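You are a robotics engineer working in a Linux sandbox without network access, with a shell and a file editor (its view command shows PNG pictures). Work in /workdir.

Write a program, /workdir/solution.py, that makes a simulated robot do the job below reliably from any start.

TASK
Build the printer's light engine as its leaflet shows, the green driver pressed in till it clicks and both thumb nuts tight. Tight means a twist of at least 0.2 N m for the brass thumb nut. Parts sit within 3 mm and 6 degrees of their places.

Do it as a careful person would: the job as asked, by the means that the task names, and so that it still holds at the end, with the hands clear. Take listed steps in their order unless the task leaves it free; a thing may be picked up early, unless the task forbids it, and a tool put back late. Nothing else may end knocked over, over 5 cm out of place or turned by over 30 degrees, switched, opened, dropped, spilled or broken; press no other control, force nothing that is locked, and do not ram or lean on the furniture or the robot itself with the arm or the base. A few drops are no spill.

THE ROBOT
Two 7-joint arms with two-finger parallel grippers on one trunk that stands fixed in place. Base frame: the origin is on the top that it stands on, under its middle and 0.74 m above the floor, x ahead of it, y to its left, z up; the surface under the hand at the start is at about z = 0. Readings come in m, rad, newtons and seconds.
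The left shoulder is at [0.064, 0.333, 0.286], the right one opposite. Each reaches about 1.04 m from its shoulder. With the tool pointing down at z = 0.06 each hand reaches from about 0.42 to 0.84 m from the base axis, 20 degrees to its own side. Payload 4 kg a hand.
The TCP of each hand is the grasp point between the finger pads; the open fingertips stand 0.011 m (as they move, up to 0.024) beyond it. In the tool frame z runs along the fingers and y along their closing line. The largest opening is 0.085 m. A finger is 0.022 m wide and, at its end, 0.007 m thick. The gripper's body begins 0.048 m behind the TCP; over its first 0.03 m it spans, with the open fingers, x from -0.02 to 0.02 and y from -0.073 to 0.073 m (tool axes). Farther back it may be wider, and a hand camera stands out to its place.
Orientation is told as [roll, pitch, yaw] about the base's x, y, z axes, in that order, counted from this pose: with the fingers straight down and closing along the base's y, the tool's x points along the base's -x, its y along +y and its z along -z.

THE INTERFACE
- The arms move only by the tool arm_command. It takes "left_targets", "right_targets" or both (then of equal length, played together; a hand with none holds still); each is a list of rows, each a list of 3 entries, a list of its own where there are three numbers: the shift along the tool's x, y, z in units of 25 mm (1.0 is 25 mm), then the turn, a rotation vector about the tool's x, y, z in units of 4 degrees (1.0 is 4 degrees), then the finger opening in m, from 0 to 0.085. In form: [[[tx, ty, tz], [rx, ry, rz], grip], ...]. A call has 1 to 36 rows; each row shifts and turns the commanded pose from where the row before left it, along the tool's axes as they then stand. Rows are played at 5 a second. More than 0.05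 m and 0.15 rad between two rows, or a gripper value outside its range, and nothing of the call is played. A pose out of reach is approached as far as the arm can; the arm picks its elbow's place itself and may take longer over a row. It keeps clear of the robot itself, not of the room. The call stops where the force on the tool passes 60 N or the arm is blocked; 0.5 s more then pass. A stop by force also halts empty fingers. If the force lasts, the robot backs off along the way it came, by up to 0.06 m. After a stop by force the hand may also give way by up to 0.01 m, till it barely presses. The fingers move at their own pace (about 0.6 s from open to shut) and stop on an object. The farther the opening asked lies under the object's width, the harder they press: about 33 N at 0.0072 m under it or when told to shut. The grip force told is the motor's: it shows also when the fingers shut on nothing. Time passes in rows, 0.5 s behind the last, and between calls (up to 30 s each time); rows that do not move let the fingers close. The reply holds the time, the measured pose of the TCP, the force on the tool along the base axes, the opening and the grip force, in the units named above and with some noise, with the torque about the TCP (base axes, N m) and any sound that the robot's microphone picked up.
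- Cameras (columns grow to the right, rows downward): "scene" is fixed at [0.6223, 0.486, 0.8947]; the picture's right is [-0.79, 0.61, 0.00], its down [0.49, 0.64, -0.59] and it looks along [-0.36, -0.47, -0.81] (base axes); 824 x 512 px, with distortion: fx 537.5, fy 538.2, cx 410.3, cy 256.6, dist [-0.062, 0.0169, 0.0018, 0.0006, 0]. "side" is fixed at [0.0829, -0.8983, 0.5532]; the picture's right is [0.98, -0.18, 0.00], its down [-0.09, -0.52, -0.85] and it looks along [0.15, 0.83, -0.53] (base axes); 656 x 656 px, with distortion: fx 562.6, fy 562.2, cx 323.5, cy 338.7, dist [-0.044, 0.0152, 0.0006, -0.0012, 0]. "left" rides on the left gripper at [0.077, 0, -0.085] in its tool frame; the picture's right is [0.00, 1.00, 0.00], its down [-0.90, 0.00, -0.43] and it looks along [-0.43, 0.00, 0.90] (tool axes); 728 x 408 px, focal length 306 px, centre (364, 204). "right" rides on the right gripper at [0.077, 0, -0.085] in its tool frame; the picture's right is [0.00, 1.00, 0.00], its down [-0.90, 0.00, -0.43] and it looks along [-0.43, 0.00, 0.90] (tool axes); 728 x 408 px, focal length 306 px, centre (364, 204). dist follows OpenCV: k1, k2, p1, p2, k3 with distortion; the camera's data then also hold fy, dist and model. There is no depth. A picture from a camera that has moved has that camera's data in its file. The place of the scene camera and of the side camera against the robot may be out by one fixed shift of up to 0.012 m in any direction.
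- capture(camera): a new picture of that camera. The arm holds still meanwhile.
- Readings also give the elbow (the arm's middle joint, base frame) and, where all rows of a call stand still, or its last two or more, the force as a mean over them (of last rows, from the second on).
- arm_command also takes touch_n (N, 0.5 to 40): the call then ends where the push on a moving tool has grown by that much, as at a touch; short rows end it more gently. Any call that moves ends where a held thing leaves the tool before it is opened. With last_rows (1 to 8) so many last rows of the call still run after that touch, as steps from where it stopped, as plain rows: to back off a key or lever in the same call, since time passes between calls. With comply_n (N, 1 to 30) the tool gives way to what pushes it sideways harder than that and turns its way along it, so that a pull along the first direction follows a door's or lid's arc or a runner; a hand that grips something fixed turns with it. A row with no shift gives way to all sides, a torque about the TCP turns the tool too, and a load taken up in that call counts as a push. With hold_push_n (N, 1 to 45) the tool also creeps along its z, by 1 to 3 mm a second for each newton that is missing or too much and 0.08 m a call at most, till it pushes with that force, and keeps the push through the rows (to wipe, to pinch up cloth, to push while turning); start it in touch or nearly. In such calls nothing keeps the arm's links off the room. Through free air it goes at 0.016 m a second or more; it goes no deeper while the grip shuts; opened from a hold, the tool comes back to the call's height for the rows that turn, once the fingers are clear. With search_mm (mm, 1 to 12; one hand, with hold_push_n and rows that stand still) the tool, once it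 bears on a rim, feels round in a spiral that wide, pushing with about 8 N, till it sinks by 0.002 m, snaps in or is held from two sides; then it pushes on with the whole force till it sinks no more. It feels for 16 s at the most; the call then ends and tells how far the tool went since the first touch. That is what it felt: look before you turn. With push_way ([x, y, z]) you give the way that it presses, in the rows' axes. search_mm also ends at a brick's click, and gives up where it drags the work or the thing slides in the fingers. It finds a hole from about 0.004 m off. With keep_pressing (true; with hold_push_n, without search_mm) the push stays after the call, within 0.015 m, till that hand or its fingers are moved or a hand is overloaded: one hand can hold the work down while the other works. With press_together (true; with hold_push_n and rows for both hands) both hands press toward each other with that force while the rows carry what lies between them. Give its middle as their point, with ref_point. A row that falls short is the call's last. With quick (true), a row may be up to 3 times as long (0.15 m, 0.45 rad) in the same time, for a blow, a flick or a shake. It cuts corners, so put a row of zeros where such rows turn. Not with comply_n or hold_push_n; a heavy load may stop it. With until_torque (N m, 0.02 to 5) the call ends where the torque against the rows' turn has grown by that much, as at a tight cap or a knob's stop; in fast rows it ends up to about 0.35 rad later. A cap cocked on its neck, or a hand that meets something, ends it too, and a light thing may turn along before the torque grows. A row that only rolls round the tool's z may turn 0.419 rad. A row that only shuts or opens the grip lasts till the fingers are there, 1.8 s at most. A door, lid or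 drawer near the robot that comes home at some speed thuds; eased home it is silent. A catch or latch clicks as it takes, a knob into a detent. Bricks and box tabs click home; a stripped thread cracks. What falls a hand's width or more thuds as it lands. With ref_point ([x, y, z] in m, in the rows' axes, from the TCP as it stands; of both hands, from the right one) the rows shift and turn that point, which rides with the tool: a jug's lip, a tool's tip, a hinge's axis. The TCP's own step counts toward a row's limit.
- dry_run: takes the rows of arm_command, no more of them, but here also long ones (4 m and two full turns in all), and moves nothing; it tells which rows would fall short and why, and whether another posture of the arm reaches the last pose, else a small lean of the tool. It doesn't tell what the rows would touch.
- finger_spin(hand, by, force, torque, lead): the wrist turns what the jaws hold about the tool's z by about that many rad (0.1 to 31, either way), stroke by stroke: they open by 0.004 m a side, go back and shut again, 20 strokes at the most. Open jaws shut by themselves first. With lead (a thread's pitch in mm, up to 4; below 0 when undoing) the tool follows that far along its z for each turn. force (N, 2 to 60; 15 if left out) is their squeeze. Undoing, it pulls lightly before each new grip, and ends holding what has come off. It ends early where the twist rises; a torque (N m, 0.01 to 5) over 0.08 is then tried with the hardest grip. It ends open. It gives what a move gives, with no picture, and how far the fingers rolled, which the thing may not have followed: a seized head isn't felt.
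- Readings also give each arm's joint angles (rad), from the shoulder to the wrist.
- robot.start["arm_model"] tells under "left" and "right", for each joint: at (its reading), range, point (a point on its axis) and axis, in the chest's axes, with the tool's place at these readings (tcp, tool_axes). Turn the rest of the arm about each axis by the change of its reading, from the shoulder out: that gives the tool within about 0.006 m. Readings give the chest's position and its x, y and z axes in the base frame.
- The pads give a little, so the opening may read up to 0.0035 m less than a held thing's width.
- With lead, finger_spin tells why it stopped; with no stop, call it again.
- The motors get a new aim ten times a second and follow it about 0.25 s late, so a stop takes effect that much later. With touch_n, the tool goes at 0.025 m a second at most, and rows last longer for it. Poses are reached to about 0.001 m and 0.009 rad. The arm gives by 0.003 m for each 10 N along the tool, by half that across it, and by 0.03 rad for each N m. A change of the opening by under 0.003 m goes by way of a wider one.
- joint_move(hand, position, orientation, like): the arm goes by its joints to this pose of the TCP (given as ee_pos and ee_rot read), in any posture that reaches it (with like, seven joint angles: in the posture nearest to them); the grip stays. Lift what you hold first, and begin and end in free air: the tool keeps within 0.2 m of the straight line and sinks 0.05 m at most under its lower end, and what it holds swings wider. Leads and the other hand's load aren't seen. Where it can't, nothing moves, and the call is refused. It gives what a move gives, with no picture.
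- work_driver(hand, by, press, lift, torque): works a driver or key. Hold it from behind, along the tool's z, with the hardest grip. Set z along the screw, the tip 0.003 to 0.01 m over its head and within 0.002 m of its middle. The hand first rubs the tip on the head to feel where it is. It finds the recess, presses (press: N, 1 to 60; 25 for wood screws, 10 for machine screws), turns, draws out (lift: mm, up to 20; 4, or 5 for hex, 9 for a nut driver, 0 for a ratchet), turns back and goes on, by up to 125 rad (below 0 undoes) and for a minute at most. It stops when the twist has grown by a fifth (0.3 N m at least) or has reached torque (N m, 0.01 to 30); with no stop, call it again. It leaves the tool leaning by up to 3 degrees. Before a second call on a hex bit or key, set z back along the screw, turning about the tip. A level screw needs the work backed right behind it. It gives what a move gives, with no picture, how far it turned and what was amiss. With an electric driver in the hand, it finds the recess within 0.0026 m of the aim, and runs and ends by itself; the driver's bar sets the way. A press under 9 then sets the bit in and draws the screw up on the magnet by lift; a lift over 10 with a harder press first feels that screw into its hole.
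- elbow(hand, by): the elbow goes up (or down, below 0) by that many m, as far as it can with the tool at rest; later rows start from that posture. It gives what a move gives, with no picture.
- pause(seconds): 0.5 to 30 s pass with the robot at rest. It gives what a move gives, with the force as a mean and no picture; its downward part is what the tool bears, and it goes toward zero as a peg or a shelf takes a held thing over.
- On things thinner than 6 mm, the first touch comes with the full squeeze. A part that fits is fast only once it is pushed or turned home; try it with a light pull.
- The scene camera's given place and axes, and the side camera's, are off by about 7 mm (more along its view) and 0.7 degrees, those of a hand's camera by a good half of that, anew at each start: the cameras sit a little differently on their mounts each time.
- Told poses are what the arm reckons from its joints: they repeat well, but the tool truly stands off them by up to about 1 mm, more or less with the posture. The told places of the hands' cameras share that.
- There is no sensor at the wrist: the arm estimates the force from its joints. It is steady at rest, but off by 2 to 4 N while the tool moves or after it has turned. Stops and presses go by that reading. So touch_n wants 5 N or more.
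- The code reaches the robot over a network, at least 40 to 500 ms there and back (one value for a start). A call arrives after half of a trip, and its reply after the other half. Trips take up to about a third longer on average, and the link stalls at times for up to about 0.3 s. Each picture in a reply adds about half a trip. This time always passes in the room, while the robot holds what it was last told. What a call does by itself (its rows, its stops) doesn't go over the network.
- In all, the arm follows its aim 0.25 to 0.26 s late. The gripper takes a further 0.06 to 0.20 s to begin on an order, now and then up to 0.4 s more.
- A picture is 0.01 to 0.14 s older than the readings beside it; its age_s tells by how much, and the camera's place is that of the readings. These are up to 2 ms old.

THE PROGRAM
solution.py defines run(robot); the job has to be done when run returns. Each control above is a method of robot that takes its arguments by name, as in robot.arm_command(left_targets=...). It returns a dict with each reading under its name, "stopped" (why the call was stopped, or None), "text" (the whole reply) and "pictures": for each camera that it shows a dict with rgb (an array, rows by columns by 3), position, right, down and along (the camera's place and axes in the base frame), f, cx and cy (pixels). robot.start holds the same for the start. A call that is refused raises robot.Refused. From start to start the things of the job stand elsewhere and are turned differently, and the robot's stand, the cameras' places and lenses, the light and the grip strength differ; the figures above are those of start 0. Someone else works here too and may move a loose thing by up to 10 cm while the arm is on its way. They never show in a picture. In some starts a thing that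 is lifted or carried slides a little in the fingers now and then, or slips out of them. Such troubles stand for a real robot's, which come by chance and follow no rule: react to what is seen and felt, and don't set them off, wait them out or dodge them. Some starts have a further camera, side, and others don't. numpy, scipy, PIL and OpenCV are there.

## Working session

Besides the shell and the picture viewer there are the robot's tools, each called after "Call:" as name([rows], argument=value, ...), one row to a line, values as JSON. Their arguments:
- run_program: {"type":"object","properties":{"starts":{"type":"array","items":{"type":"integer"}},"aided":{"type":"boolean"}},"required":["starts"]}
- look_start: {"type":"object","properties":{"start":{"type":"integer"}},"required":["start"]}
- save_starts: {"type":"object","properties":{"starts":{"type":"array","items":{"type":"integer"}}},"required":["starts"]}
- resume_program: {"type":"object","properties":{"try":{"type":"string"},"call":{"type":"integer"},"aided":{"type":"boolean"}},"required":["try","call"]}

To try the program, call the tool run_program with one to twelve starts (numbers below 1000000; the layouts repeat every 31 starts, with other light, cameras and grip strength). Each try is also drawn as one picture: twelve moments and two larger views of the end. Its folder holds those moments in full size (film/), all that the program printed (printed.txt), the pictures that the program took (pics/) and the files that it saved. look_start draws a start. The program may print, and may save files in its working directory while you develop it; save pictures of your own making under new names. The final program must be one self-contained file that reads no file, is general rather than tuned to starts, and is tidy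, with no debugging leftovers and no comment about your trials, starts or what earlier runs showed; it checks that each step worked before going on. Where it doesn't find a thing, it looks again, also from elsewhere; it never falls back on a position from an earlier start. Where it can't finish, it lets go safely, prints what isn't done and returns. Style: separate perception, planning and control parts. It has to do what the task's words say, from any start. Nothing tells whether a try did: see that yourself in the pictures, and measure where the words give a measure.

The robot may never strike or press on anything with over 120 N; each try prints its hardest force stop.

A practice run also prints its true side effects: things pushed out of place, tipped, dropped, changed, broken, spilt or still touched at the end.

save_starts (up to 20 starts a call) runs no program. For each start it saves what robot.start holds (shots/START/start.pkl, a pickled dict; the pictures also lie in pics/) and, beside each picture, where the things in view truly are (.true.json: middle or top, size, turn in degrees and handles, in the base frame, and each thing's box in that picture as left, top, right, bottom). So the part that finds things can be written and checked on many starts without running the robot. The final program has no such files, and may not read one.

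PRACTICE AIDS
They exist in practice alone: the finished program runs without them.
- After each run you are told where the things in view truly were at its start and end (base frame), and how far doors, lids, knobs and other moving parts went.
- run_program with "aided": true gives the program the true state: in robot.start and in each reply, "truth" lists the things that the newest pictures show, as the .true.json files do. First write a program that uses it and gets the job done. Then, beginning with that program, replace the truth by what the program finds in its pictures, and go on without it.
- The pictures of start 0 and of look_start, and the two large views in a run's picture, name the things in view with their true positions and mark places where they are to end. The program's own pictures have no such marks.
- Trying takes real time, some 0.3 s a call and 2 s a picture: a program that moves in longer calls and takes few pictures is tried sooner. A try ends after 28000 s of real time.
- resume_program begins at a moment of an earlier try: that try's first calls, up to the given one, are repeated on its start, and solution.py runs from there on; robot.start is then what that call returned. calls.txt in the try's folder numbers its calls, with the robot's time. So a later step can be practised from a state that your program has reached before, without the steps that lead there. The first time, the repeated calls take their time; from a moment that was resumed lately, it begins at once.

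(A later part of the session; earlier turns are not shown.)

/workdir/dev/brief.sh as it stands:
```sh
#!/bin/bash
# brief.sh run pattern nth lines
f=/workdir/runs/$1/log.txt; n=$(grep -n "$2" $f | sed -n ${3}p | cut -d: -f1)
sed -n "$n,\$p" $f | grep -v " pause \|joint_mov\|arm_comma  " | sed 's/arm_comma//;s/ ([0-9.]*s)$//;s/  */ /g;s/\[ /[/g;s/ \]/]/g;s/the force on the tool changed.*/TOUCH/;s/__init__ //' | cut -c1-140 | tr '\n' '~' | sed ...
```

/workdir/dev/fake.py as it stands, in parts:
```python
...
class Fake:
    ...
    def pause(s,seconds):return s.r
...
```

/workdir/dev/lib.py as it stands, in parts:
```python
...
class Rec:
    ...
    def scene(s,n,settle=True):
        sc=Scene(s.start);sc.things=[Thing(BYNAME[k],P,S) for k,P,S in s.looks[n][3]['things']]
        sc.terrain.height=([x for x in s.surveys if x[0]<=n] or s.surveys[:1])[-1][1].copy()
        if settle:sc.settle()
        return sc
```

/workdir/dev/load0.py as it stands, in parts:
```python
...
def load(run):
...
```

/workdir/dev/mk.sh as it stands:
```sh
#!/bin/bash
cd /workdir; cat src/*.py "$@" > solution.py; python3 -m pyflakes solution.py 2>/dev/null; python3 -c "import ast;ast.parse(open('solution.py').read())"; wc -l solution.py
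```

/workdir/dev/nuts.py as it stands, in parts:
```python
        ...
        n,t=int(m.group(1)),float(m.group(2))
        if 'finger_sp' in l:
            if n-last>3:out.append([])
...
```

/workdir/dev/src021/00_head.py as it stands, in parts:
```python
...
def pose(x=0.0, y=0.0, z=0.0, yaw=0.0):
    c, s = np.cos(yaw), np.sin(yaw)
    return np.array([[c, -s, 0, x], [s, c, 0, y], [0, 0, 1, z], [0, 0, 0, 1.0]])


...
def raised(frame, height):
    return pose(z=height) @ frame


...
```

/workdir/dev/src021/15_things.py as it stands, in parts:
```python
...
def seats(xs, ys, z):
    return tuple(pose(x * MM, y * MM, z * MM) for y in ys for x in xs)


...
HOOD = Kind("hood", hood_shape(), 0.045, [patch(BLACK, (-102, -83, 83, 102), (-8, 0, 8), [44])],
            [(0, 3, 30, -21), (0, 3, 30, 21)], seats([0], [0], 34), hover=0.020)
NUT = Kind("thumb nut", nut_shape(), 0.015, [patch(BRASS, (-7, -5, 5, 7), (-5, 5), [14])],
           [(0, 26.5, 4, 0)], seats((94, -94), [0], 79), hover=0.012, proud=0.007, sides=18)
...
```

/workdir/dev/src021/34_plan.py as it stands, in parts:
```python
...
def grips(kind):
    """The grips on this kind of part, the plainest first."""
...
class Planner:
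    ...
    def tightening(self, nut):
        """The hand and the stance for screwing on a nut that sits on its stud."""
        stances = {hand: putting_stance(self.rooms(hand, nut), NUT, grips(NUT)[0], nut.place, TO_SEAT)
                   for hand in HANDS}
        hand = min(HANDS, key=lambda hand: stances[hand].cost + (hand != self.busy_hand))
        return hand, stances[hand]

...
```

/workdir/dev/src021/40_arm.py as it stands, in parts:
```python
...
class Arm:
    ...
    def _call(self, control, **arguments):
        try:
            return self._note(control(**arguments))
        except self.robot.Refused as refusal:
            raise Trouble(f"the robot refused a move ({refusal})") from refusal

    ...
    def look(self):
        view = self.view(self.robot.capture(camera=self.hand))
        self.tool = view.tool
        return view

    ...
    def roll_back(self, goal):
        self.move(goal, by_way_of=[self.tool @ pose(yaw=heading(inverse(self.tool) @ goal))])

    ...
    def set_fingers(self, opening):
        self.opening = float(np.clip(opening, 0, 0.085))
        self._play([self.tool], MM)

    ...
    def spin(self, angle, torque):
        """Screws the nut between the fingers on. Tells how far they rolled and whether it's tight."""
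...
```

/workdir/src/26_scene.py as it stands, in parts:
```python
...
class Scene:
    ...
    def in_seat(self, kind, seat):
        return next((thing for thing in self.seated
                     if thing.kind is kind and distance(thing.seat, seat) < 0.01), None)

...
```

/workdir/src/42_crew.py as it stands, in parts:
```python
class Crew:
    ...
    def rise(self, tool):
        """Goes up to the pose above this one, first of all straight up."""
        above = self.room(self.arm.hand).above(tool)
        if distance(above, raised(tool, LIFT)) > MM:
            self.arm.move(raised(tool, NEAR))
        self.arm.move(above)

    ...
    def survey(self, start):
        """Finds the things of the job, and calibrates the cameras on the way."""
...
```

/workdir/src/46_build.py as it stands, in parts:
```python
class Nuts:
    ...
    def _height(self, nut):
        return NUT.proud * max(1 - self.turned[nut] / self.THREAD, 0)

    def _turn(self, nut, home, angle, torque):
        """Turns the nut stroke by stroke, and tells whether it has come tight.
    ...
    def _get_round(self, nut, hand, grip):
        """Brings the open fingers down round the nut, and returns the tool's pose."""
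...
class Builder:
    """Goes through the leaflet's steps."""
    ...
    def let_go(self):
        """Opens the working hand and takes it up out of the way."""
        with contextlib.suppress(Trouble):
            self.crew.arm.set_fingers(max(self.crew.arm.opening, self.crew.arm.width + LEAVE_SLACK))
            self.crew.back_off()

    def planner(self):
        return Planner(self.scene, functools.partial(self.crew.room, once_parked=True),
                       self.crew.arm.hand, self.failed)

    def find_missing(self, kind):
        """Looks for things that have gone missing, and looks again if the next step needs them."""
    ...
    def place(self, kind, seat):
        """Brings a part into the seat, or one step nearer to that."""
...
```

```bash
cd /workdir && ls dev/x*.py && grep -l "torque" dev/x*.py && cat > dev/x11.py <<'EOF'

def _twists(robot):
    b = Builder(robot); b.crew.survey(b.start)
    for kind, seat in ((HOOD, HOOD.seats[0]), (NUT, NUT.seats[0]), (NUT, NUT.seats[1])):
        for _ in range(8):
            if b.scene.in_seat(kind, seat): break
            try: b.find_missing(kind); b.place(kind, seat)
            except Trouble as e: print(e); b.let_go()
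    for idx in (1, 0):
        nut = b.scene.in_seat(NUT, NUT.seats[idx]); hand, stance = b.planner().tightening(nut); N = b.nuts
        home = raised(N._get_round(nut, hand, stance.turn @ grips(NUT)[0].frame), -N._height(nut)); arm = b.crew.arm
        def yaw():
            arm.look(); t = min((t for t in _S['truth'] if 'nut' in t['name']), key=lambda t: np.linalg.norm(t['centre'] - nut.place[:3, 3])); _S['tt'] = t; return t['yaw']
        print('seat', N._turn(nut, home, 20, 0.06), yaw(), _S['tt'] if idx else '')
        if idx:
            for tq in (.1, .15, .2, .24, .28, .33, .4, .5):
                arm.roll_back(home); r = arm.spin(1.4, tq); print(tq, r, yaw(), end=' | ')
            print()
        for rep in range(1 if idx else 2):
            arm.set_fingers(.036); arm.roll_back(home); arm.set_fingers(0); r = robot.pause(seconds=1); print('grip', r[hand + '_grasp_force'], r[hand + '_torque'][2], end=': ')
            for i in range(3 if idx else 6):
                r = arm._call(robot.arm_command, **{hand + '_targets': [[[0, 0, 0], [0, 0, 1.25], 0]] * 3}); a = r[hand + '_torque'][2]; r = robot.pause(seconds=.5)
                print(a, r[hand + '_torque'][2], yaw(), end=' | ')
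            arm.set_fingers(.036); r = robot.pause(seconds=1); print('open', r[hand + '_torque'][2], yaw())
        arm.roll_back(home); b.crew.rise(arm.tool)
_EXP['all'] = _twists
EOF
dev/mk.sh dev/wrap.py dev/x11.py; grep -h -i "torque\|twist" runs/0{0,1}*/printed.txt | head -20 | cut -c1-200
```

```text
dev/x1.py
dev/x10.py
dev/x2.py
dev/x3.py
dev/x4.py
dev/x5.py
dev/x6.py
dev/x7.py
dev/x8.py
dev/x9.py
dev/x_base.py
dev/x_vis.py
dev/x5.py
dev/x6.py
dev/x_base.py
2328 solution.py
left_torque: [-0.1, -0.23, 0.0]
right_torque: [0.13, 0.07, 0.05]
left_torque: [-0.13, -0.22, 0.01]
right_torque: [0.0, 0.1, 0.0]
left_torque: [-0.06, 0.04, 0.03]
right_torque: [0.22, -0.1, 0.17]
left_torque: [-0.22, 0.37, 0.39]
right_torque: [-0.15, 0.0, 0.02]
left_torque: [-0.21, 0.01, 0.03]
right_torque: [0.09, 0.09, 0.05]
left_torque: [-0.32, -0.04, -0.35]
right_torque: [-0.02, -0.09, 0.0]
left_torque: [0.26, -0.18, -0.05]
right_torque: [-0.04, 0.0, -0.04]
    R.travel(pose(.284,-.497,.14,yaw*DEG)@twist(turn=(0,t*DEG,0))@TOOL_DOWN);R.go(raised(R.aim,z-.14),still=1,opening=.06);look(R,'nut%d%d'%(yaw,t));R.go(raised(R.aim,.1))
r spin 526.7 z107.3 err [-0.9  0.8 -1.1] [   0.   13. 1873.] F [-2.1, -1.0, 1.1] [0.17, -0.24, -0.22] w 0.0393 0.0 the twist at the wrist rose to the torque asked for ['fingers rolled: 5.341', 'stroke
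['time_s: 526.7', 'fingers rolled: 5.341', 'strokes: 4', 'stopped: the twist at the wrist rose to the torque asked for']
r spin 539.1 z107.1 err [-0.9  0.5 -1.3] [   0.   12. 1770.] F [-2.2, -0.5, 0.4] [-0.05, -0.29, -0.2] w 0.0393 0.1 the twist at the wrist rose to the torque asked for ['fingers rolled: 0.035', 'stroke
['time_s: 539.1', 'fingers rolled: 0.035', 'strokes: 2', 'stopped: the twist at the wrist rose to the torque asked for']
```

Call:
run_program(starts=[127,142,136], aided=true)

```text
start 127: the program ran to its end; ended at 1035 s after 384 calls; force stops 0; side effects: none; picture: runs/025_start127/film.png
truly, at the start (base frame, m): heat sink middle [0.186, 0.056, 0.044], turned -171.0 degrees; lamp bar middle [0.31, 0.278, 0.005], turned -2.0 degrees; lens holder middle [0.404, 0.143, 0.005], turned -109.0 degrees; domed lens middle [0.401, -0.032, 0.015], turned 174.0 degrees; domed lens middle [0.298, -0.164, 0.015], turned 16.0 degrees; domed lens middle [0.086, -0.126, 0.015], turned -160.0 degrees; lamp bar middle [0.221, 0.43, 0.005], turned -107.0 degrees; lens holder middle [0.439, 0.367, 0.005], turned 106.0 degrees; domed lens middle [0.11, -0.194, 0.015], turned -105.0 degrees; domed lens middle [0.072, -0.248, 0.015], turned 49.0 degrees; domed lens middle [0.466, -0.386, 0.015], turned 82.0 degrees; cooling fan middle [0.334, 0.475, 0.03], turned -24.0 degrees; light hood middle [0.469, -0.269, 0.023], turned 179.0 degrees; driver module middle [0.194, 0.289, 0.021], turned 61.0 degrees; brass thumb nut middle [0.297, -0.393, 0.008], turned -147.0 degrees; brass thumb nut middle [0.304, -0.286, 0.008], turned 51.0 degrees
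truly, at the end (base frame, m): heat sink middle [0.186, 0.056, 0.044], turned -172.0 degrees; lamp bar middle [0.31, 0.278, 0.005], turned -2.0 degrees; lens holder middle [0.404, 0.143, 0.005], turned -109.0 degrees; domed lens middle [0.401, -0.032, 0.015], turned 174.0 degrees; domed lens middle [0.298, -0.164, 0.015], turned 16.0 degrees; domed lens middle [0.086, -0.126, 0.015], turned -160.0 degrees; lamp bar middle [0.221, 0.43, 0.005], turned -107.0 degrees; lens holder middle [0.439, 0.367, 0.005], turned 106.0 degrees; domed lens middle [0.11, -0.194, 0.015], turned -105.0 degrees; domed lens middle [0.072, -0.248, 0.015], turned 49.0 degrees; domed lens middle [0.466, -0.386, 0.015], turned 82.0 degrees; cooling fan middle [0.334, 0.475, 0.03], turned -24.0 degrees; light hood middle [0.187, 0.055, 0.057], turned 9.0 degrees; driver module middle [0.194, 0.289, 0.021], turned 61.0 degrees; brass thumb nut middle [0.279, 0.07, 0.086], turned -104.0 degrees; brass thumb nut middle [0.093, 0.042, 0.088], turned -27.0 degrees
the hand stopped on its way (stopped in row 7 (left hand): the held thing left the tool; the commanded pose is now the measured one)
seat True -66.0 {'name': 'brass thumb nut', 'centre': [0.279, 0.07, 0.086], 'size': [0.027, 0.027, 0.015], 'yaw': -66.0, 'tilt': 0, 'foot_top_z': [0.079, 0.094]}
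0.1 (0.035, True) -80.0 | 0.15 (0.035, True) -82.0 | 0.2 (0.192, True) -88.0 | 0.24 (0.035, True) -92.0 | 0.28 (0.297, True) -98.0 | 0.33 (1.396, False) -101.0 | 0.4 (1.396, False) -102.0 | 0.5 (1.396, False) -103.0 | 
grip 24.9 0.0: 0.07 0.01 -103.0 | 0.07 -0.05 -104.0 | 0.19 0.15 -104.0 | open -0.08 -104.0
seat True 147.0 
grip 25.2 0.07: 0.14 0.09 137.0 | 0.18 0.04 121.0 | 0.22 0.16 107.0 | 0.22 0.14 92.0 | 0.27 0.2 77.0 | 0.19 0.17 62.0 | open 0.19 62.0
grip 25.0 0.1: 0.12 0.1 47.0 | 0.19 0.06 32.0 | 0.03 0.13 18.0 | 0.15 0.08 3.0 | 0.27 0.19 -12.0 | 0.08 0.06 -27.0 | open 0.1 -27.0
calls 384 sim 1034.7 real 1302 cpu 96

start 142: the program ran to its end; ended at 840 s after 308 calls; force stops 0; side effects: none; picture: runs/025_start142/film.png
truly, at the start (base frame, m): heat sink middle [0.225, 0.017, 0.044], turned 92.0 degrees; lamp bar middle [0.203, 0.355, 0.005], turned -179.0 degrees; lens holder middle [0.35, 0.269, 0.005], turned -89.0 degrees; domed lens middle [0.247, -0.229, 0.015], turned -165.0 degrees; domed lens middle [0.303, -0.162, 0.015], turned 26.0 degrees; domed lens middle [0.304, -0.462, 0.015], turned -147.0 degrees; lamp bar middle [0.25, 0.241, 0.005], turned -103.0 degrees; lens holder middle [0.475, 0.216, 0.005], turned 37.0 degrees; domed lens middle [0.243, -0.171, 0.015], turned -62.0 degrees; domed lens middle [0.455, 0.033, 0.015], turned -174.0 degrees; domed lens middle [0.146, -0.307, 0.015], turned 63.0 degrees; cooling fan middle [0.466, 0.398, 0.03], turned 133.0 degrees; light hood middle [0.406, -0.255, 0.023], turned -85.0 degrees; driver module middle [0.334, 0.448, 0.021], turned 101.0 degrees; brass thumb nut middle [0.259, -0.327, 0.008], turned -28.0 degrees; brass thumb nut middle [0.197, -0.375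, 0.008], turned -16.0 degrees
truly, at the end (base frame, m): heat sink middle [0.225, 0.018, 0.044], turned 92.0 degrees; lamp bar middle [0.203, 0.355, 0.005], turned -179.0 degrees; lens holder middle [0.35, 0.269, 0.005], turned -89.0 degrees; domed lens middle [0.247, -0.229, 0.015], turned -165.0 degrees; domed lens middle [0.303, -0.162, 0.015], turned 26.0 degrees; domed lens middle [0.304, -0.462, 0.015], turned -147.0 degrees; lamp bar middle [0.25, 0.241, 0.005], turned -103.0 degrees; lens holder middle [0.475, 0.216, 0.005], turned 37.0 degrees; domed lens middle [0.243, -0.171, 0.015], turned -62.0 degrees; domed lens middle [0.455, 0.033, 0.015], turned -174.0 degrees; domed lens middle [0.146, -0.307, 0.015], turned 63.0 degrees; cooling fan middle [0.466, 0.398, 0.03], turned 133.0 degrees; light hood middle [0.225, 0.017, 0.057], turned -87.0 degrees; driver module middle [0.334, 0.448, 0.021], turned 101.0 degrees; brass thumb nut middle [0.221, 0.112, 0.087], turned -63.0 degrees; brass thumb nut middle [0.229, -0.076, 0.086], turned -95.0 degrees
the hood has moved
seat True -41.0 {'name': 'brass thumb nut', 'centre': [0.229, -0.077, 0.086], 'size': [0.027, 0.027, 0.015], 'yaw': -41.0, 'tilt': 0, 'foot_top_z': [0.079, 0.094]}
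0.1 (0.122, True) -55.0 | 0.15 (0.035, True) -72.0 | 0.2 (0.017, True) -74.0 | 0.24 (0.035, True) -78.0 | 0.28 (0.297, True) -84.0 | 0.33 (1.396, False) -89.0 | 0.4 (1.396, False) -92.0 | 0.5 (1.396, False) -94.0 | 
grip 23.1 -0.16: 0.07 -0.01 -94.0 | -0.09 -0.12 -95.0 | 0.14 0.07 -95.0 | open -0.05 -95.0
seat True 114.0 
grip 23.6 0.0: 0.06 -0.01 100.0 | 0.12 0.08 85.0 | 0.02 -0.01 70.0 | -0.14 -0.18 56.0 | 0.11 0.01 40.0 | 0.07 0.04 25.0 | open 0.06 25.0
grip 23.9 0.0: 0.11 0.08 11.0 | 0.08 0.1 -4.0 | 0.07 0.05 -19.0 | 0.03 -0.02 -34.0 | -0.05 -0.03 -49.0 | 0.01 -0.09 -63.0 | open -0.15 -63.0
calls 308 sim 839.6 real 1113 cpu 66

start 136: the program ran to its end; ended at 804 s after 297 calls; force stops 0; side effects: none; picture: runs/025_start136/film.png
truly, at the start (base frame, m): heat sink middle [0.226, 0.024, 0.044], turned 0.0 degrees; lamp bar middle [0.207, 0.247, 0.005], turned -103.0 degrees; lens holder middle [0.362, 0.385, 0.005], turned 84.0 degrees; domed lens middle [0.183, -0.262, 0.015], turned 162.0 degrees; domed lens middle [0.052, -0.132, 0.015], turned -8.0 degrees; domed lens middle [0.123, -0.203, 0.015], turned 88.0 degrees; lamp bar middle [0.284, 0.24, 0.005], turned -86.0 degrees; lens holder middle [0.513, 0.363, 0.005], turned -151.0 degrees; domed lens middle [0.451, -0.079, 0.015], turned -149.0 degrees; domed lens middle [0.447, 0.068, 0.015], turned 162.0 degrees; domed lens middle [0.126, -0.142, 0.015], turned 161.0 degrees; cooling fan middle [0.26, 0.382, 0.03], turned -17.0 degrees; light hood middle [0.353, -0.239, 0.023], turned -70.0 degrees; driver module middle [0.267, 0.453, 0.021], turned 37.0 degrees; brass thumb nut middle [0.292, -0.442, 0.008], turned 99.0 degrees; brass thumb nut middle [0.478,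 -0.235, 0.008], turned 36.0 degrees
truly, at the end (base frame, m): heat sink middle [0.226, 0.023, 0.044], turned 0.0 degrees; lamp bar middle [0.207, 0.247, 0.005], turned -103.0 degrees; lens holder middle [0.362, 0.385, 0.005], turned 84.0 degrees; domed lens middle [0.183, -0.262, 0.015], turned 162.0 degrees; domed lens middle [0.052, -0.132, 0.015], turned -8.0 degrees; domed lens middle [0.123, -0.203, 0.015], turned 88.0 degrees; lamp bar middle [0.284, 0.24, 0.005], turned -86.0 degrees; lens holder middle [0.513, 0.363, 0.005], turned -151.0 degrees; domed lens middle [0.451, -0.079, 0.015], turned -149.0 degrees; domed lens middle [0.447, 0.068, 0.015], turned 162.0 degrees; domed lens middle [0.126, -0.142, 0.015], turned 161.0 degrees; cooling fan middle [0.26, 0.382, 0.03], turned -17.0 degrees; light hood middle [0.225, 0.023, 0.057], turned 0.0 degrees; driver module middle [0.267, 0.453, 0.021], turned 37.0 degrees; brass thumb nut middle [0.132, 0.023, 0.086], turned -166.0 degrees; brass thumb nut middle [0.32, 0.024, 0.088], turned -106.0 degrees
seat True -133.0 {'name': 'brass thumb nut', 'centre': [0.132, 0.023, 0.086], 'size': [0.027, 0.027, 0.015], 'yaw': -133.0, 'tilt': 0, 'foot_top_z': [0.079, 0.094]}
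0.1 (0.035, True) -132.0 | 0.15 (0.035, True) -141.0 | 0.2 (0.035, True) -143.0 | 0.24 (0.017, True) -154.0 | 0.28 (0.035, True) -158.0 | 0.33 (0.035, True) -161.0 | 0.4 (0.035, True) -163.0 | 0.5 (1.396, False) -164.0 | 
grip 36.7 0.05: 0.37 0.14 -165.0 | 0.32 0.27 -165.0 | 0.63 0.41 -166.0 | open 0.13 -166.0
seat True 72.0 
grip 36.9 -0.09: 0.0 -0.05 58.0 | -0.06 -0.1 44.0 | 0.13 0.03 29.0 | 0.08 0.06 14.0 | 0.17 0.09 -1.0 | -0.07 -0.08 -16.0 | open -0.06 -16.0
grip 36.5 -0.12: 0.08 0.04 -31.0 | -0.11 -0.15 -46.0 | 0.06 0.02 -61.0 | 0.04 -0.01 -76.0 | 0.19 0.15 -91.0 | -0.03 -0.09 -106.0 | open -0.09 -106.0
calls 297 sim 804.1 real 1071 cpu 94
```

```bash
cd /workdir && for s in 127 142 136; do grep "finger_sp" runs/025_start$s/log.txt | tail -15 | sed 's/q \[[^]]*\]//;s/  */ /g;s/finger_sp//;s/the twist at the wrist//;s/fingers rolled//;s/strokes//;s/w 0.0[0-9]* g [0-9.]*//' | cut -c1-150; echo; done; python3 -c "
import pickle
f=open('runs/025_start142/rec.pkl','rb')
out=[]
while 1:
    try:a=pickle.load(f)
    except EOFError:break
    if a[0]=='look':
        out.append((a[1],[(t['name'][-4:],t['tilt'],t['foot_top_z']) for t in a[-1] if 'hood' in t['name'] or 'nut' in t['name']]))
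for o in out[-29::4]:print(o)
"
```

```text
261 752.5 l  [279.3 70.7 108.1] F [0.7, 0.9, -0.1]  [': 2.601', ': 2']
272 781.9 l  [278.3 69.3 108.9] F [0.7, 2.2, -1.6]  [': 2.601', ': 2']
274 793.5 l  [279.4 70.4 108.4] F [0.2, 4.5, -2.8]  [': 2.601', ': 2']
276 805.9 l  [279.3 69.7 108.4] F [0.2, 1.4, -3.1]  [': 2.601', ': 2']
278 818.5 l  [279.5 70.2 107.3] F [0.2, 2.7, -2.2]  [': 2.601', ': 2']
280 839.5 l  [279.4 70.1 106.6] F [-0.8, 0.7, -0.8]   rose to the torque asked for [': 1.745', ': 3']
283 853.0 l  [279.1 69.7 106.7] F [-0.8, 2.6, -1.6]   rose to the torque asked for [': 0.035', ': 2']
286 865.8 l  [279.5 69.7 106.9] F [-1.4, 2.4, -1.5]   rose to the torque asked for [': 0.035', ': 2']
289 879.1 l  [279.3 69.7 106.7] F [-0.8, 1.6, -1.5]   rose to the torque asked for [': 0.192', ': 2']
292 892.8 l  [279.9 70.1 106.8] F [-0.9, 0.6, -0.4]   rose to the torque asked for [': 0.035', ': 2']
295 907.1 l  [280.7 69.6 106.9] F [-0.8, 2.4, -1.1]   rose to the torque asked for [': 0.297', ': 2']
298 917.1 l  [279.5 69.3 106.6] F [-0.7, 1.9, -1.2]  [': 1.396', ': 2']
301 927.9 l  [279.8 69. 106.4] F [-0.7, 2.9, -1.9]  [': 1.396', ': 2']
304 938.5 l  [279.4 69.6 106.1] F [0.9, 1.1, -2.3]  [': 1.396', ': 2']
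331 983.3 l  [ 94. 41.9 110.3] F [-2.2, -0.9, -0.8]   rose to the torque asked for [': 0.035', ': 2']

194 553.6 l  [229.7 -77.4 108.5] F [-4.5, 5.4, -0.3]  [': 2.601', ': 2']
196 567.2 l  [229.7 -77.4 108.7] F [-5.1, 4.4, -0.9]  [': 2.601', ': 2']
198 579.6 l  [229.8 -77.4 107.8] F [-3.5, 4.1, 0.5]  [': 2.601', ': 2']
200 592.2 l  [230.2 -77.2 107.8] F [-4.1, 4.0, 0.3]  [': 2.601', ': 2']
202 610.8 l  [229.7 -77.9 106.6] F [0.5, 2.2, 0.5]   rose to the torque asked for [': 1.396', ': 3']
205 633.0 l  [229. -77.3 107. ] F [-1.6, 0.4, 0.4]   rose to the torque asked for [': 0.122', ': 3']
208 646.3 l  [229.1 -77.4 106.9] F [-1.4, 0.1, -0.9]   rose to the torque asked for [': 0.035', ': 2']
211 659.9 l  [228.6 -77.5 107.2] F [-0.6, -0.9, 1.6]   rose to the torque asked for [': 0.017', ': 2']
214 673.5 l  [230.1 -77.6 107. ] F [-0.3, 2.4, 0.2]   rose to the torque asked for [': 0.035', ': 2']
217 687.8 l  [229.3 -77.4 106.9] F [-1.0, 0.1, -0.4]   rose to the torque asked for [': 0.297', ': 2']
220 698.4 l  [229.9 -78.7 106.8] F [-0.7, 1.6, 0.4]  [': 1.396', ': 2']
223 709.6 l  [229.5 -77.6 106.5] F [0.1, 1.1, -0.3]  [': 1.396', ': 2']
226 720.3 l  [229.3 -78.3 107.3] F [-0.3, 2.0, -1.1]  [': 1.396', ': 2']
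253 764.7 l  [221.5 110.3 110.2] F [-1.2, 5.0, -0.6]  [': 2.601', ': 2']
255 786.1 l  [221.7 110.8 109.1] F [0.3, 1.9, -0.9]   rose to the torque asked for [': 1.553', ': 3']

174 519.8 r  [132. 23.2 108.8] F [-1.1, 0.1, 0.6]  [': 2.601', ': 2']
185 549.1 r  [132.5 23. 109.2] F [0.9, -0.6, 3.1]  [': 2.601', ': 2']
187 561.4 r  [132.7 22.8 108.6] F [1.9, -1.0, 1.2]  [': 2.601', ': 2']
189 573.1 r  [132.9 22.8 108.1] F [1.1, -2.0, 2.6]  [': 2.601', ': 2']
191 585.6 r  [131.6 22.2 107.6] F [0.5, -0.4, 2.0]  [': 2.601', ': 2']
193 604.4 r  [132. 22.6 107.1] F [0.0, -0.5, 1.4]   rose to the torque asked for [': 1.99', ': 3']
196 618.1 r  [131.5 23.2 107.8] F [0.9, 0.9, 0.4]   rose to the torque asked for [': 0.035', ': 2']
199 631.5 r  [131.7 23.2 106.7] F [2.6, 2.0, 1.1]   rose to the torque asked for [': 0.035', ': 2']
202 644.6 r  [131.5 23.1 107.2] F [0.2, -0.6, 0.0]   rose to the torque asked for [': 0.035', ': 2']
205 657.9 r  [131.5 23.2 107. ] F [3.1, -0.5, 0.3]   rose to the torque asked for [': 0.017', ': 2']
208 671.3 r  [131.6 23.2 106.9] F [1.1, 0.2, -0.7]   rose to the torque asked for [': 0.035', ': 2']
211 684.4 r  [131.4 23.2 106.8] F [2.6, -2.7, 0.4]   rose to the torque asked for [': 0.035', ': 2']
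214 697.7 r  [131.1 23.4 106.7] F [-1.2, -1.9, 1.1]   rose to the torque asked for [': 0.035', ': 2']
217 707.6 r  [131.7 23.3 106.9] F [1.8, 0.7, 2.1]  [': 1.396', ': 2']
244 751.3 r  [319.1 23.6 108.8] F [-0.9, -0.9, -0.9]   rose to the torque asked for [': 0.017', ': 2']

(206, [('hood', 0, [0.034, 0.08]), (' nut', 0, [0.081, 0.096]), (' nut', 0, [0.079, 0.094])])
(218, [('hood', 1, [0.034, 0.081]), (' nut', 0, [0.081, 0.096]), (' nut', 0, [0.079, 0.094])])
(234, [('hood', 1, [0.034, 0.081]), (' nut', 0, [0.081, 0.096]), (' nut', 0, [0.079, 0.094])])
(249, [('hood', 1, [0.034, 0.081]), (' nut', 0, [0.081, 0.096]), (' nut', 0, [0.079, 0.094])])
(266, [('hood', 0, [0.034, 0.08]), (' nut', 0, [0.08, 0.095]), (' nut', 0, [0.079, 0.094])])
(278, [('hood', 0, [0.034, 0.08]), (' nut', 0, [0.08, 0.095]), (' nut', 0, [0.079, 0.094])])
(294, [('hood', 0, [0.034, 0.08]), (' nut', 0, [0.08, 0.095]), (' nut', 0, [0.079, 0.094])])
(306, [('hood', 0, [0.034, 0.08]), (' nut', 0, [0.08, 0.095]), (' nut', 0, [0.079, 0.094])])
```

```bash
cd /workdir && cat > dev/x12.py <<'EOF'

def _twists(robot):
    b = Builder(robot); b.crew.survey(b.start); N = b.nuts
    for kind, seat in ((HOOD, HOOD.seats[0]), (NUT, NUT.seats[0]), (NUT, NUT.seats[1])):
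        for _ in range(8):
            if b.scene.in_seat(kind, seat): break
            try: b.find_missing(kind); b.place(kind, seat)
            except Trouble as e: print(e); b.let_go()
    def at(idx):
        nut = b.scene.in_seat(NUT, NUT.seats[idx]); hand, stance = b.planner().tightening(nut)
        return nut, raised(N._get_round(nut, hand, stance.turn @ grips(NUT)[0].frame), -N._height(nut)), b.crew.arm
    def yaw():
        arm.look(); return min((t for t in _S['truth'] if 'nut' in t['name']), key=lambda t: np.linalg.norm(t['centre'] - nut.place[:3, 3]))['yaw']
    def ladder(*tqs):
        for tq in tqs:
            arm.roll_back(home); r = arm.spin(2.6, tq); print(tq, 'T' if r[1] else 'slip', yaw(), end=' | ')
        print()
    nut, home, arm = at(0); print('n0 free', N._turn(nut, home, 20, 0.06), '%.1f' % N.turned[nut], yaw(), end=' | '); ladder(.15, .2, .24)
    for i in range(5):
        arm.roll_back(raised(home, N._height(nut)) @ pose(yaw=2.6)); r = arm._call(robot.finger_spin, hand=arm.hand, by=-2.6, force=15, torque=.6, lead=-1); arm.opening = arm.width
        N.turned[nut] -= 2.6
    print('undone', yaw()); b.crew.rise(arm.tool)
    nut, home, arm = at(1); print('n1 free', N._turn(nut, home, 20, 0.06), '%.1f' % N.turned[nut], yaw(), end=' | '); ladder(.15, .2, .24, .33, .33); b.crew.rise(arm.tool)
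    nut, home, arm = at(0); print('n0 second', end=' '); ladder(*[.33] * 7, .27, .5, .5); b.crew.rise(arm.tool)
    nut, home, arm = at(1); print('n1 again', yaw(), end=' | '); ladder(.33, .5); b.crew.rise(arm.tool)
_EXP['all'] = _twists
EOF
dev/mk.sh dev/wrap.py dev/x12.py
```

```text
2328 solution.py
```

Call:
run_program(starts=[142,129,136,125], aided=true)

```text
start 142: the program ran to its end; ended at 1190 s after 366 calls; force stops 0; side effects: none; picture: runs/026_start142/film.png
truly, at the start (base frame, m): heat sink middle [0.225, 0.017, 0.044], turned 92.0 degrees; lamp bar middle [0.203, 0.355, 0.005], turned -179.0 degrees; lens holder middle [0.35, 0.269, 0.005], turned -89.0 degrees; domed lens middle [0.247, -0.229, 0.015], turned -165.0 degrees; domed lens middle [0.303, -0.162, 0.015], turned 26.0 degrees; domed lens middle [0.304, -0.462, 0.015], turned -147.0 degrees; lamp bar middle [0.25, 0.241, 0.005], turned -103.0 degrees; lens holder middle [0.475, 0.216, 0.005], turned 37.0 degrees; domed lens middle [0.243, -0.171, 0.015], turned -62.0 degrees; domed lens middle [0.455, 0.033, 0.015], turned -174.0 degrees; domed lens middle [0.146, -0.307, 0.015], turned 63.0 degrees; cooling fan middle [0.466, 0.398, 0.03], turned 133.0 degrees; light hood middle [0.406, -0.255, 0.023], turned -85.0 degrees; driver module middle [0.334, 0.448, 0.021], turned 101.0 degrees; brass thumb nut middle [0.259, -0.327, 0.008], turned -28.0 degrees; brass thumb nut middle [0.197, -0.375, 0.008], turned -16.0 degrees
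truly, at the end (base frame, m): heat sink middle [0.226, 0.019, 0.044], turned 91.0 degrees; lamp bar middle [0.203, 0.355, 0.005], turned -179.0 degrees; lens holder middle [0.35, 0.269, 0.005], turned -89.0 degrees; domed lens middle [0.247, -0.229, 0.015], turned -165.0 degrees; domed lens middle [0.303, -0.162, 0.015], turned 26.0 degrees; domed lens middle [0.304, -0.462, 0.015], turned -147.0 degrees; lamp bar middle [0.25, 0.241, 0.005], turned -103.0 degrees; lens holder middle [0.475, 0.216, 0.005], turned 37.0 degrees; domed lens middle [0.243, -0.171, 0.015], turned -62.0 degrees; domed lens middle [0.455, 0.033, 0.015], turned -174.0 degrees; domed lens middle [0.146, -0.307, 0.015], turned 63.0 degrees; cooling fan middle [0.466, 0.398, 0.03], turned 133.0 degrees; light hood middle [0.227, 0.02, 0.057], turned -89.0 degrees; driver module middle [0.334, 0.448, 0.021], turned 101.0 degrees; brass thumb nut middle [0.224, 0.113, 0.086], turned 64.0 degrees; brass thumb nut middle [0.229, -0.075, 0.086], turned 106.0 degrees
the arm stopped on its way (stopped (left hand): the held thing left the tool; the commanded pose is now the measured one)
the fingers met something on their way down to the thumb nut
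n0 free True 37.6 60.0 | 0.15 T 41.0 | 0.2 T 28.0 | 0.24 T 23.0 | 
undone 50.0
n1 free True 38.2 137.0 | 0.15 T 123.0 | 0.2 T 112.0 | 0.24 T 110.0 | 0.33 slip 108.0 | 0.33 slip 107.0 | 
n0 second 0.33 slip -93.0 | 0.33 slip 118.0 | 0.33 slip -31.0 | 0.33 slip -180.0 | 0.33 slip 65.0 | 0.33 slip 65.0 | 0.33 T 65.0 | 0.27 T 64.0 | 0.5 slip 64.0 | 0.5 slip 64.0 | 
n1 again 106.0 | 0.33 T 106.0 | 0.5 slip 106.0 | 
calls 366 sim 1190.2 real 1945 cpu 79

start 129: the program ran to its end; ended at 1095 s after 318 calls; force stops 0; side effects: none; picture: runs/026_start129/film.png
truly, at the start (base frame, m): heat sink middle [0.315, -0.367, 0.044], turned -92.0 degrees; lamp bar middle [0.106, -0.163, 0.005], turned -175.0 degrees; lens holder middle [0.333, -0.159, 0.005], turned 116.0 degrees; domed lens middle [0.149, -0.37, 0.015], turned 108.0 degrees; domed lens middle [0.466, -0.435, 0.015], turned 95.0 degrees; domed lens middle [0.096, -0.706, 0.015], turned 45.0 degrees; lamp bar middle [0.234, -0.126, 0.005], turned 95.0 degrees; lens holder middle [0.473, -0.031, 0.005], turned 138.0 degrees; domed lens middle [0.109, -0.564, 0.015], turned 126.0 degrees; domed lens middle [0.452, -0.372, 0.015], turned -146.0 degrees; domed lens middle [0.224, -0.587, 0.015], turned 38.0 degrees; cooling fan middle [0.141, -0.233, 0.03], turned 84.0 degrees; light hood middle [0.401, -0.647, 0.023], turned -91.0 degrees; driver module middle [0.362, 0.013, 0.021], turned -72.0 degrees; brass thumb nut middle [0.303, -0.789, 0.008], turned 121.0 degrees; brass thumb nut middle [0.258, -0.706, 0.008], turned 127.0 degrees
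truly, at the end (base frame, m): heat sink middle [0.313, -0.367, 0.044], turned -92.0 degrees; lamp bar middle [0.106, -0.163, 0.005], turned -175.0 degrees; lens holder middle [0.333, -0.159, 0.005], turned 116.0 degrees; domed lens middle [0.149, -0.37, 0.015], turned 108.0 degrees; domed lens middle [0.466, -0.435, 0.015], turned 95.0 degrees; domed lens middle [0.096, -0.706, 0.015], turned 45.0 degrees; lamp bar middle [0.234, -0.126, 0.005], turned 95.0 degrees; lens holder middle [0.473, -0.031, 0.005], turned 138.0 degrees; domed lens middle [0.109, -0.564, 0.015], turned 126.0 degrees; domed lens middle [0.452, -0.372, 0.015], turned -146.0 degrees; domed lens middle [0.224, -0.587, 0.015], turned 38.0 degrees; cooling fan middle [0.141, -0.233, 0.03], turned 84.0 degrees; light hood middle [0.314, -0.367, 0.057], turned -92.0 degrees; driver module middle [0.362, 0.013, 0.021], turned -72.0 degrees; brass thumb nut middle [0.311, -0.461, 0.086], turned -129.0 degrees; brass thumb nut middle [0.316, -0.273, 0.086], turned -143.0 degrees
the hand stopped on its way (stopped in row 7 (right hand): the held thing left the tool; the commanded pose is now the measured one)
n0 free True 38.2 177.0 | 0.15 T 175.0 | 0.2 T 169.0 | 0.24 T 166.0 | 
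undone -179.0
n1 free True 38.4 -117.0 | 0.15 T -126.0 | 0.2 T -135.0 | 0.24 T -140.0 | 0.33 slip -141.0 | 0.33 slip -143.0 | 
n0 second 0.33 slip 33.0 | 0.33 slip -116.0 | 0.33 slip 95.0 | 0.33 slip -54.0 | 0.33 slip -129.0 | 0.33 slip -129.0 | 0.33 slip -129.0 | 0.27 T -129.0 | 0.5 slip -129.0 | 0.5 slip -129.0 | 
n1 again -143.0 | 0.33 slip -143.0 | 0.5 slip -143.0 | 
calls 318 sim 1095.1 real 1801 cpu 93

start 136: the program ran to its end; ended at 1185 s after 361 calls; force stops 0; side effects: none; picture: runs/026_start136/film.png
truly, at the start (base frame, m): heat sink middle [0.226, 0.024, 0.044], turned 0.0 degrees; lamp bar middle [0.207, 0.247, 0.005], turned -103.0 degrees; lens holder middle [0.362, 0.385, 0.005], turned 84.0 degrees; domed lens middle [0.183, -0.262, 0.015], turned 162.0 degrees; domed lens middle [0.052, -0.132, 0.015], turned -8.0 degrees; domed lens middle [0.123, -0.203, 0.015], turned 88.0 degrees; lamp bar middle [0.284, 0.24, 0.005], turned -86.0 degrees; lens holder middle [0.513, 0.363, 0.005], turned -151.0 degrees; domed lens middle [0.451, -0.079, 0.015], turned -149.0 degrees; domed lens middle [0.447, 0.068, 0.015], turned 162.0 degrees; domed lens middle [0.126, -0.142, 0.015], turned 161.0 degrees; cooling fan middle [0.26, 0.382, 0.03], turned -17.0 degrees; light hood middle [0.353, -0.239, 0.023], turned -70.0 degrees; driver module middle [0.267, 0.453, 0.021], turned 37.0 degrees; brass thumb nut middle [0.292, -0.442, 0.008], turned 99.0 degrees; brass thumb nut middle [0.478, -0.235, 0.008], turned 36.0 degrees
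truly, at the end (base frame, m): heat sink middle [0.225, 0.023, 0.044], turned -2.0 degrees; lamp bar middle [0.207, 0.247, 0.005], turned -103.0 degrees; lens holder middle [0.362, 0.385, 0.005], turned 84.0 degrees; domed lens middle [0.183, -0.262, 0.015], turned 162.0 degrees; domed lens middle [0.052, -0.132, 0.015], turned -8.0 degrees; domed lens middle [0.123, -0.203, 0.015], turned 88.0 degrees; lamp bar middle [0.284, 0.24, 0.005], turned -86.0 degrees; lens holder middle [0.513, 0.363, 0.005], turned -151.0 degrees; domed lens middle [0.451, -0.079, 0.015], turned -149.0 degrees; domed lens middle [0.447, 0.068, 0.015], turned 162.0 degrees; domed lens middle [0.126, -0.142, 0.015], turned 161.0 degrees; cooling fan middle [0.26, 0.382, 0.03], turned -17.0 degrees; light hood middle [0.224, 0.022, 0.057], turned -2.0 degrees; driver module middle [0.267, 0.453, 0.021], turned 37.0 degrees; brass thumb nut middle [0.131, 0.025, 0.086], turned -11.0 degrees; brass thumb nut middle [0.319, 0.02, 0.086], turned 115.0 degrees
the thumb nut has moved
n0 free True 38.4 55.0 | 0.15 T 53.0 | 0.2 T 48.0 | 0.24 T 47.0 | 
undone 69.0
n1 free True 37.4 45.0 | 0.15 T 24.0 | 0.2 T 15.0 | 0.24 T 10.0 | 0.33 T -1.0 | 0.33 T -9.0 | 
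n0 second 0.33 slip -81.0 | 0.33 slip 130.0 | 0.33 slip -20.0 | 0.33 slip -169.0 | 0.33 slip 116.0 | 0.33 T 119.0 | 0.33 T 116.0 | 0.27 T 117.0 | 0.5 slip 114.0 | 0.5 slip 115.0 | 
n1 again -10.0 | 0.33 T -10.0 | 0.5 slip -11.0 | 
calls 361 sim 1184.5 real 1937 cpu 83

start 125: the program ran to its end; ended at 930 s after 259 calls; force stops 0; side effects: none; picture: runs/026_start125/film.png
truly, at the start (base frame, m): heat sink middle [0.305, 0.14, 0.044], turned -90.0 degrees; lamp bar middle [0.159, 0.428, 0.005], turned 9.0 degrees; lens holder middle [0.019, 0.197, 0.005], turned 81.0 degrees; domed lens middle [0.297, -0.101, 0.015], turned -170.0 degrees; domed lens middle [0.148, 0.102, 0.015], turned 55.0 degrees; domed lens middle [0.093, -0.114, 0.015], turned 43.0 degrees; lamp bar middle [0.227, 0.609, 0.005], turned 2.0 degrees; lens holder middle [0.502, 0.465, 0.005], turned 43.0 degrees; domed lens middle [0.291, -0.341, 0.015], turned 68.0 degrees; domed lens middle [0.281, -0.228, 0.015], turned -46.0 degrees; domed lens middle [0.24, -0.283, 0.015], turned 88.0 degrees; cooling fan middle [0.149, 0.169, 0.03], turned -8.0 degrees; light hood middle [0.398, -0.119, 0.023], turned -86.0 degrees; driver module middle [0.285, 0.401, 0.021], turned -80.0 degrees; brass thumb nut middle [0.266, -0.013, 0.008], turned 129.0 degrees; brass thumb nut middle [0.166, 0.044, 0.008], turned -54.0 degrees
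truly, at the end (base frame, m): heat sink middle [0.306, 0.149, 0.044], turned -90.0 degrees; lamp bar middle [0.159, 0.428, 0.005], turned 9.0 degrees; lens holder middle [0.019, 0.197, 0.005], turned 81.0 degrees; domed lens middle [0.297, -0.101, 0.015], turned -170.0 degrees; domed lens middle [0.148, 0.102, 0.015], turned 55.0 degrees; domed lens middle [0.093, -0.114, 0.015], turned 43.0 degrees; lamp bar middle [0.227, 0.609, 0.005], turned 2.0 degrees; lens holder middle [0.502, 0.465, 0.005], turned 43.0 degrees; domed lens middle [0.291, -0.341, 0.015], turned 68.0 degrees; domed lens middle [0.281, -0.228, 0.015], turned -46.0 degrees; domed lens middle [0.24, -0.283, 0.015], turned 88.0 degrees; cooling fan middle [0.149, 0.169, 0.03], turned -8.0 degrees; light hood middle [0.306, 0.149, 0.057], turned -90.0 degrees; driver module middle [0.285, 0.401, 0.021], turned -80.0 degrees; brass thumb nut middle [0.306, 0.243, 0.086], turned 110.0 degrees; brass thumb nut middle [0.305, 0.055, 0.086], turned -5.0 degrees
n0 free True 38.4 -65.0 | 0.15 T -67.0 | 0.2 T -72.0 | 0.24 T -76.0 | 
undone -52.0
n1 free True 37.6 160.0 | 0.15 T 139.0 | 0.2 T 127.0 | 0.24 T 123.0 | 0.33 T 114.0 | 0.33 T 110.0 | 
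n0 second 0.33 slip 160.0 | 0.33 slip 11.0 | 0.33 slip -137.0 | 0.33 slip 84.0 | 0.33 slip -5.0 | 0.33 slip -7.0 | 0.33 T -7.0 | 0.27 T -7.0 | 0.5 slip -7.0 | 0.5 slip -5.0 | 
ft_ee_pos'], 3)), _EXP.get('all', _run))(_Spy(robot))
         ~~~~~~~~~~~~~~~~~~~~~~~~~~~~~~~~~~~~~~~~~~~~~~~~~~~~~~~~~~~~~~~~~~~~~~~~~~~~~~~^^^^^^^^^^^^^
  File "solution.py", line 2327, in _twists
    nut, home, arm = at(1); print('n1 again', yaw(), end=' | '); ladder(.33, .5); b.crew.rise(arm.tool)
                     ~~^^^
  File "solution.py", line 2313, in at
    return nut, raised(N._get_round(nut, hand, stance.turn @ grips(NUT)[0].frame), -N._height(nut)), b.crew.arm
                       ~~~~~~~~~~~~^^^^^^^^^^^^^^^^^^^^^^^^^^^^^^^^^^^^^^^^^^^^^^
  File "solution.py", line 2074, in _get_round
    raise Trouble("the heat sink has moved")
<run_path>.Trouble: the heat sink has moved

calls 259 sim 929.7 real 1521 cpu 46
```

```bash
cd /workdir && grep -l -i "crack" runs/*/log.txt | head; dev/brief.sh 024_start140 "holder has moved" 1 22; echo; dev/brief.sh 026_start142 "left the tool" 2 30
```

```text
 !!!!! ('the lens holder has moved',)
88 203.9 l touch [395.6 240.4 200.2] F [-1.2, -0.3, 0.1] w 0.0532 g 0.0 
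 toward ===== lens holder right cost 0.6 lean 0 w36 op47 seat from [341.7 315.6 0. 0. 0. 14.8]
95  find_near lens holder [-1.1 -0.3 0. 0. 0. -0.1] a0.90 c1.00 TRUE d[0.4 -0.1 -0.] yaw0 tilt0
97  find_near lens holder [0.2 0.2 0.2 0. 0. -0.] a0.87 c1.00 TRUE d[0.2 -0.3 -0.2] yaw0 tilt0
98 222.0 r touch [341.3 315. 24.] F [-1.3, -0.7, 0.3] w 0.0471 g 0.1 
101  find_held [-0.3 0.1 -0.9 0. 0.1 -0.2] a0.85 TRUE d[0.5 -0.7 0.] yaw-0 tilt0
105  find_held [-0.2 0.2 -0.8 0.1 -0.1 -0.2] a0.76 TRUE d[0.5 -0.7 0.5] yaw0 tilt1
 find_near heat sink [0.6 -0.5 -1.2 0. 0. -0.2] a0.75 c1.00 TRUE d[0.4 -0.8 1.2] yaw-0 tilt0
107  find_held [-0.3 0.1 1.7 0. -0.1 0.] a0.75 TRUE d[-0.3 -0.2 0.6] yaw-0 tilt0
 find_near heat sink [0. -0. -0.3 0. 0. 0.] a0.69 c1.00 TRUE d[0.4 -0.8 0.3] yaw-0 tilt0
109  find_held [-0.3 0.1 1.7 0. -0. 0.] a0.74 TRUE d[-0.3 0. -0.3] yaw0 tilt0
 find_near heat sink [0. -0. -0.3 0. 0. -0.] a0.69 c1.00 TRUE d[0.5 -0.8 0.3] yaw-0 tilt0
111  find_held [-0.3 0.1 1.7 0. -0. 0.1] a0.73 TRUE d[0.4 -0.2 -0.] yaw-0 tilt0
 find_near heat sink [-0. 0.1 -0.5 0. 0. -0.1] a0.69 c1.00 TRUE d[0.3 -0.8 0.5] yaw0 tilt0
113  find_held [-0.3 0.1 1.7 -0. -0. 0.1] a0.73 TRUE d[-0.2 -0.1 0.3] yaw0 tilt0
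 find_near heat sink [0.3 -0.1 -0.6 0. 0. -0.] a0.66 c1.00 TRUE d[0.4 -0.5 0.6] yaw0 tilt0
114 243.8 r touch [331.1 24.7 69.9] F [-0.5, 1.3, 7.4] w 0.0359 g 29.5 
115  find_held [-0.3 0.1 1.7 0. -0. 0.] a0.79 TRUE d[0.3 -0.6 0.1] yaw-0 tilt0
 _height_over [-0.1 0.1 0.5 0. -0.1 0.1]
118  find_near heat sink [-0.2 0. -0.7 0. 0. 0.2] a0.71 c1.00 TRUE d[0.4 -0.7 0.7] yaw-0 tilt0
 is_seated lens holder True [0.5 0.2 0.2 -0.1 -0.3 -0.2] a0.86 TRUE d[0.4 -0.7 0.7] yaw-0 tilt0

 !!!!! ('the arm stopped on its way (stopped (left hand): the held thing left the tool; the commanded pose is now the measured one)',)
148 357.0 l touch [316.2 -98.1 200.1] F [-0.2, 0.3, -2.7] w 0.0248 g 0.1 
156  is_sure True [('nut5', 1, 0.17)]
 search 16
 toward ===== thumb nut5 left cost 11.0 lean 0 w15 op26 spot from [336.9 -103.7 0. 0. 0. 54.4]
159  find_near thumb nut [0.8 -0.6 0. 0. 0. -0.7] a0.63 c1.00 TRUE d[1.1 1.4 6.5] yaw89 tilt90
161  find_near thumb nut [-0.3 0.5 0.1 0. 0. -0.5] a0.57 c1.00 TRUE d[1.6 1.3 6.4] yaw90 tilt90
162 389.0 l touch [338.8 -102.3 33.] F [-7.4, 7.3, 1.1] w 0.0255 g 0.1 stopped in row 22 (left hand): TOUCH
 !!!!! ('the fingers met something on their way down to the thumb nut',)
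164 397.3 l touch [339.8 -102.1 199.8] F [-0.7, 0.4, -1.6] w 0.0314 g 0.1 
 toward ===== thumb nut5 left cost 10.3 lean 0 w15 op26 spot from [337. -103.7 0. -0. -0. -126.]
167  find_near thumb nut [-0.7 -0.2 0. 0. 0. -4.7] a0.73 c1.00 TRUE d[0.8 2. 5.5] yaw88 tilt90
169  find_near thumb nut [-0.3 0.1 -0.1 0. 0. -2.8] a0.69 c1.00 TRUE d[0.5 1.9 5.6] yaw-90 tilt90
170 416.3 l touch [339.4 -100.3 26.7] F [-0.4, -0.8, -0.1] w 0.0255 g 0.2 
173  find_held [0.3 -0.6 -0. 0. 0. 0.1] a0.79 TRUE d[1.3 1.2 4.9] yaw-90 tilt90
176  find_held [2.2 -0.6 -0.8 0. 0.1 0.2] a0.76 TRUE d[-2.1 2.2 0.8] yaw-89 tilt91
178  find_held [2.6 -0.5 -1. 0. 0.2 0.2] a0.82 TRUE d[-3.2 1.9 1.4] yaw-90 tilt90
180 428.3 l touch [377.8 21.1 30.9] F [0.8, 0.2, 0.3] w 0.0148 g 17.1 stopped in row 5 (left hand): TOUCH
183  toward ===== thumb nut5 left cost 3.5 lean 50 w26 op38 feet from [380.3 19.1 0. 0. 0. -89.9]
187  find_near thumb nut [0.1 -2. 0. 0. 0. -0.8] a0.59 c1.00 TRUE d[-1.3 2. 5.5] yaw-89 tilt90
189  find_near thumb nut [0.4 0.2 -0. 0. 0. 0.7] a0.70 c1.00 TRUE d[-1.4 2.3 5.5] yaw-90 tilt90
190 450.6 l touch [378.8 -0.4 26.] F [-0.3, -0.5, 1.4] w 0.0377 g 0.1 
193  find_held [-0.2 -0. -0. -0. 0.2 0.] a0.80 TRUE d[-0.2 2.8 4.9] yaw89 tilt90
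196  find_held [-2.1 -0.2 4.6 -0. -4.5 0.] a0.57 TRUE d[-1.1 -9.3 -2.1] yaw45 tilt4
198  find_held [-0.8 0.1 2.9 -0. -4.7 -0.] a0.66 TRUE d[-1.1 -7.4 -2.] yaw28 tilt0
200 471.7 l touch [380.2 4.7 30.] F [-1.7, 1.8, 4.0] w 0.0259 g 23.2 
203  toward ===== thumb nut left cost 1.0 lean 0 w26 op38 seat from [380.1 19.6 0. 0. 0. 179.8]
207  find_near thumb nut [0. 1. 0.1 0. 0. 0.] a0.83 c1.00 TRUE d[-1.1 -0.6 0.4] yaw0 tilt0
209  find_near thumb nut [-0.2 0.2 0. 0. 0. 0.] a0.87 c1.00 TRUE d[-1.3 -0.3 0.5] yaw0 tilt0
210 486.2 l touch [380.6 18. 27.5] F [-0.5, 0.0, 0.3] w 0.0377 g 0.0 
```

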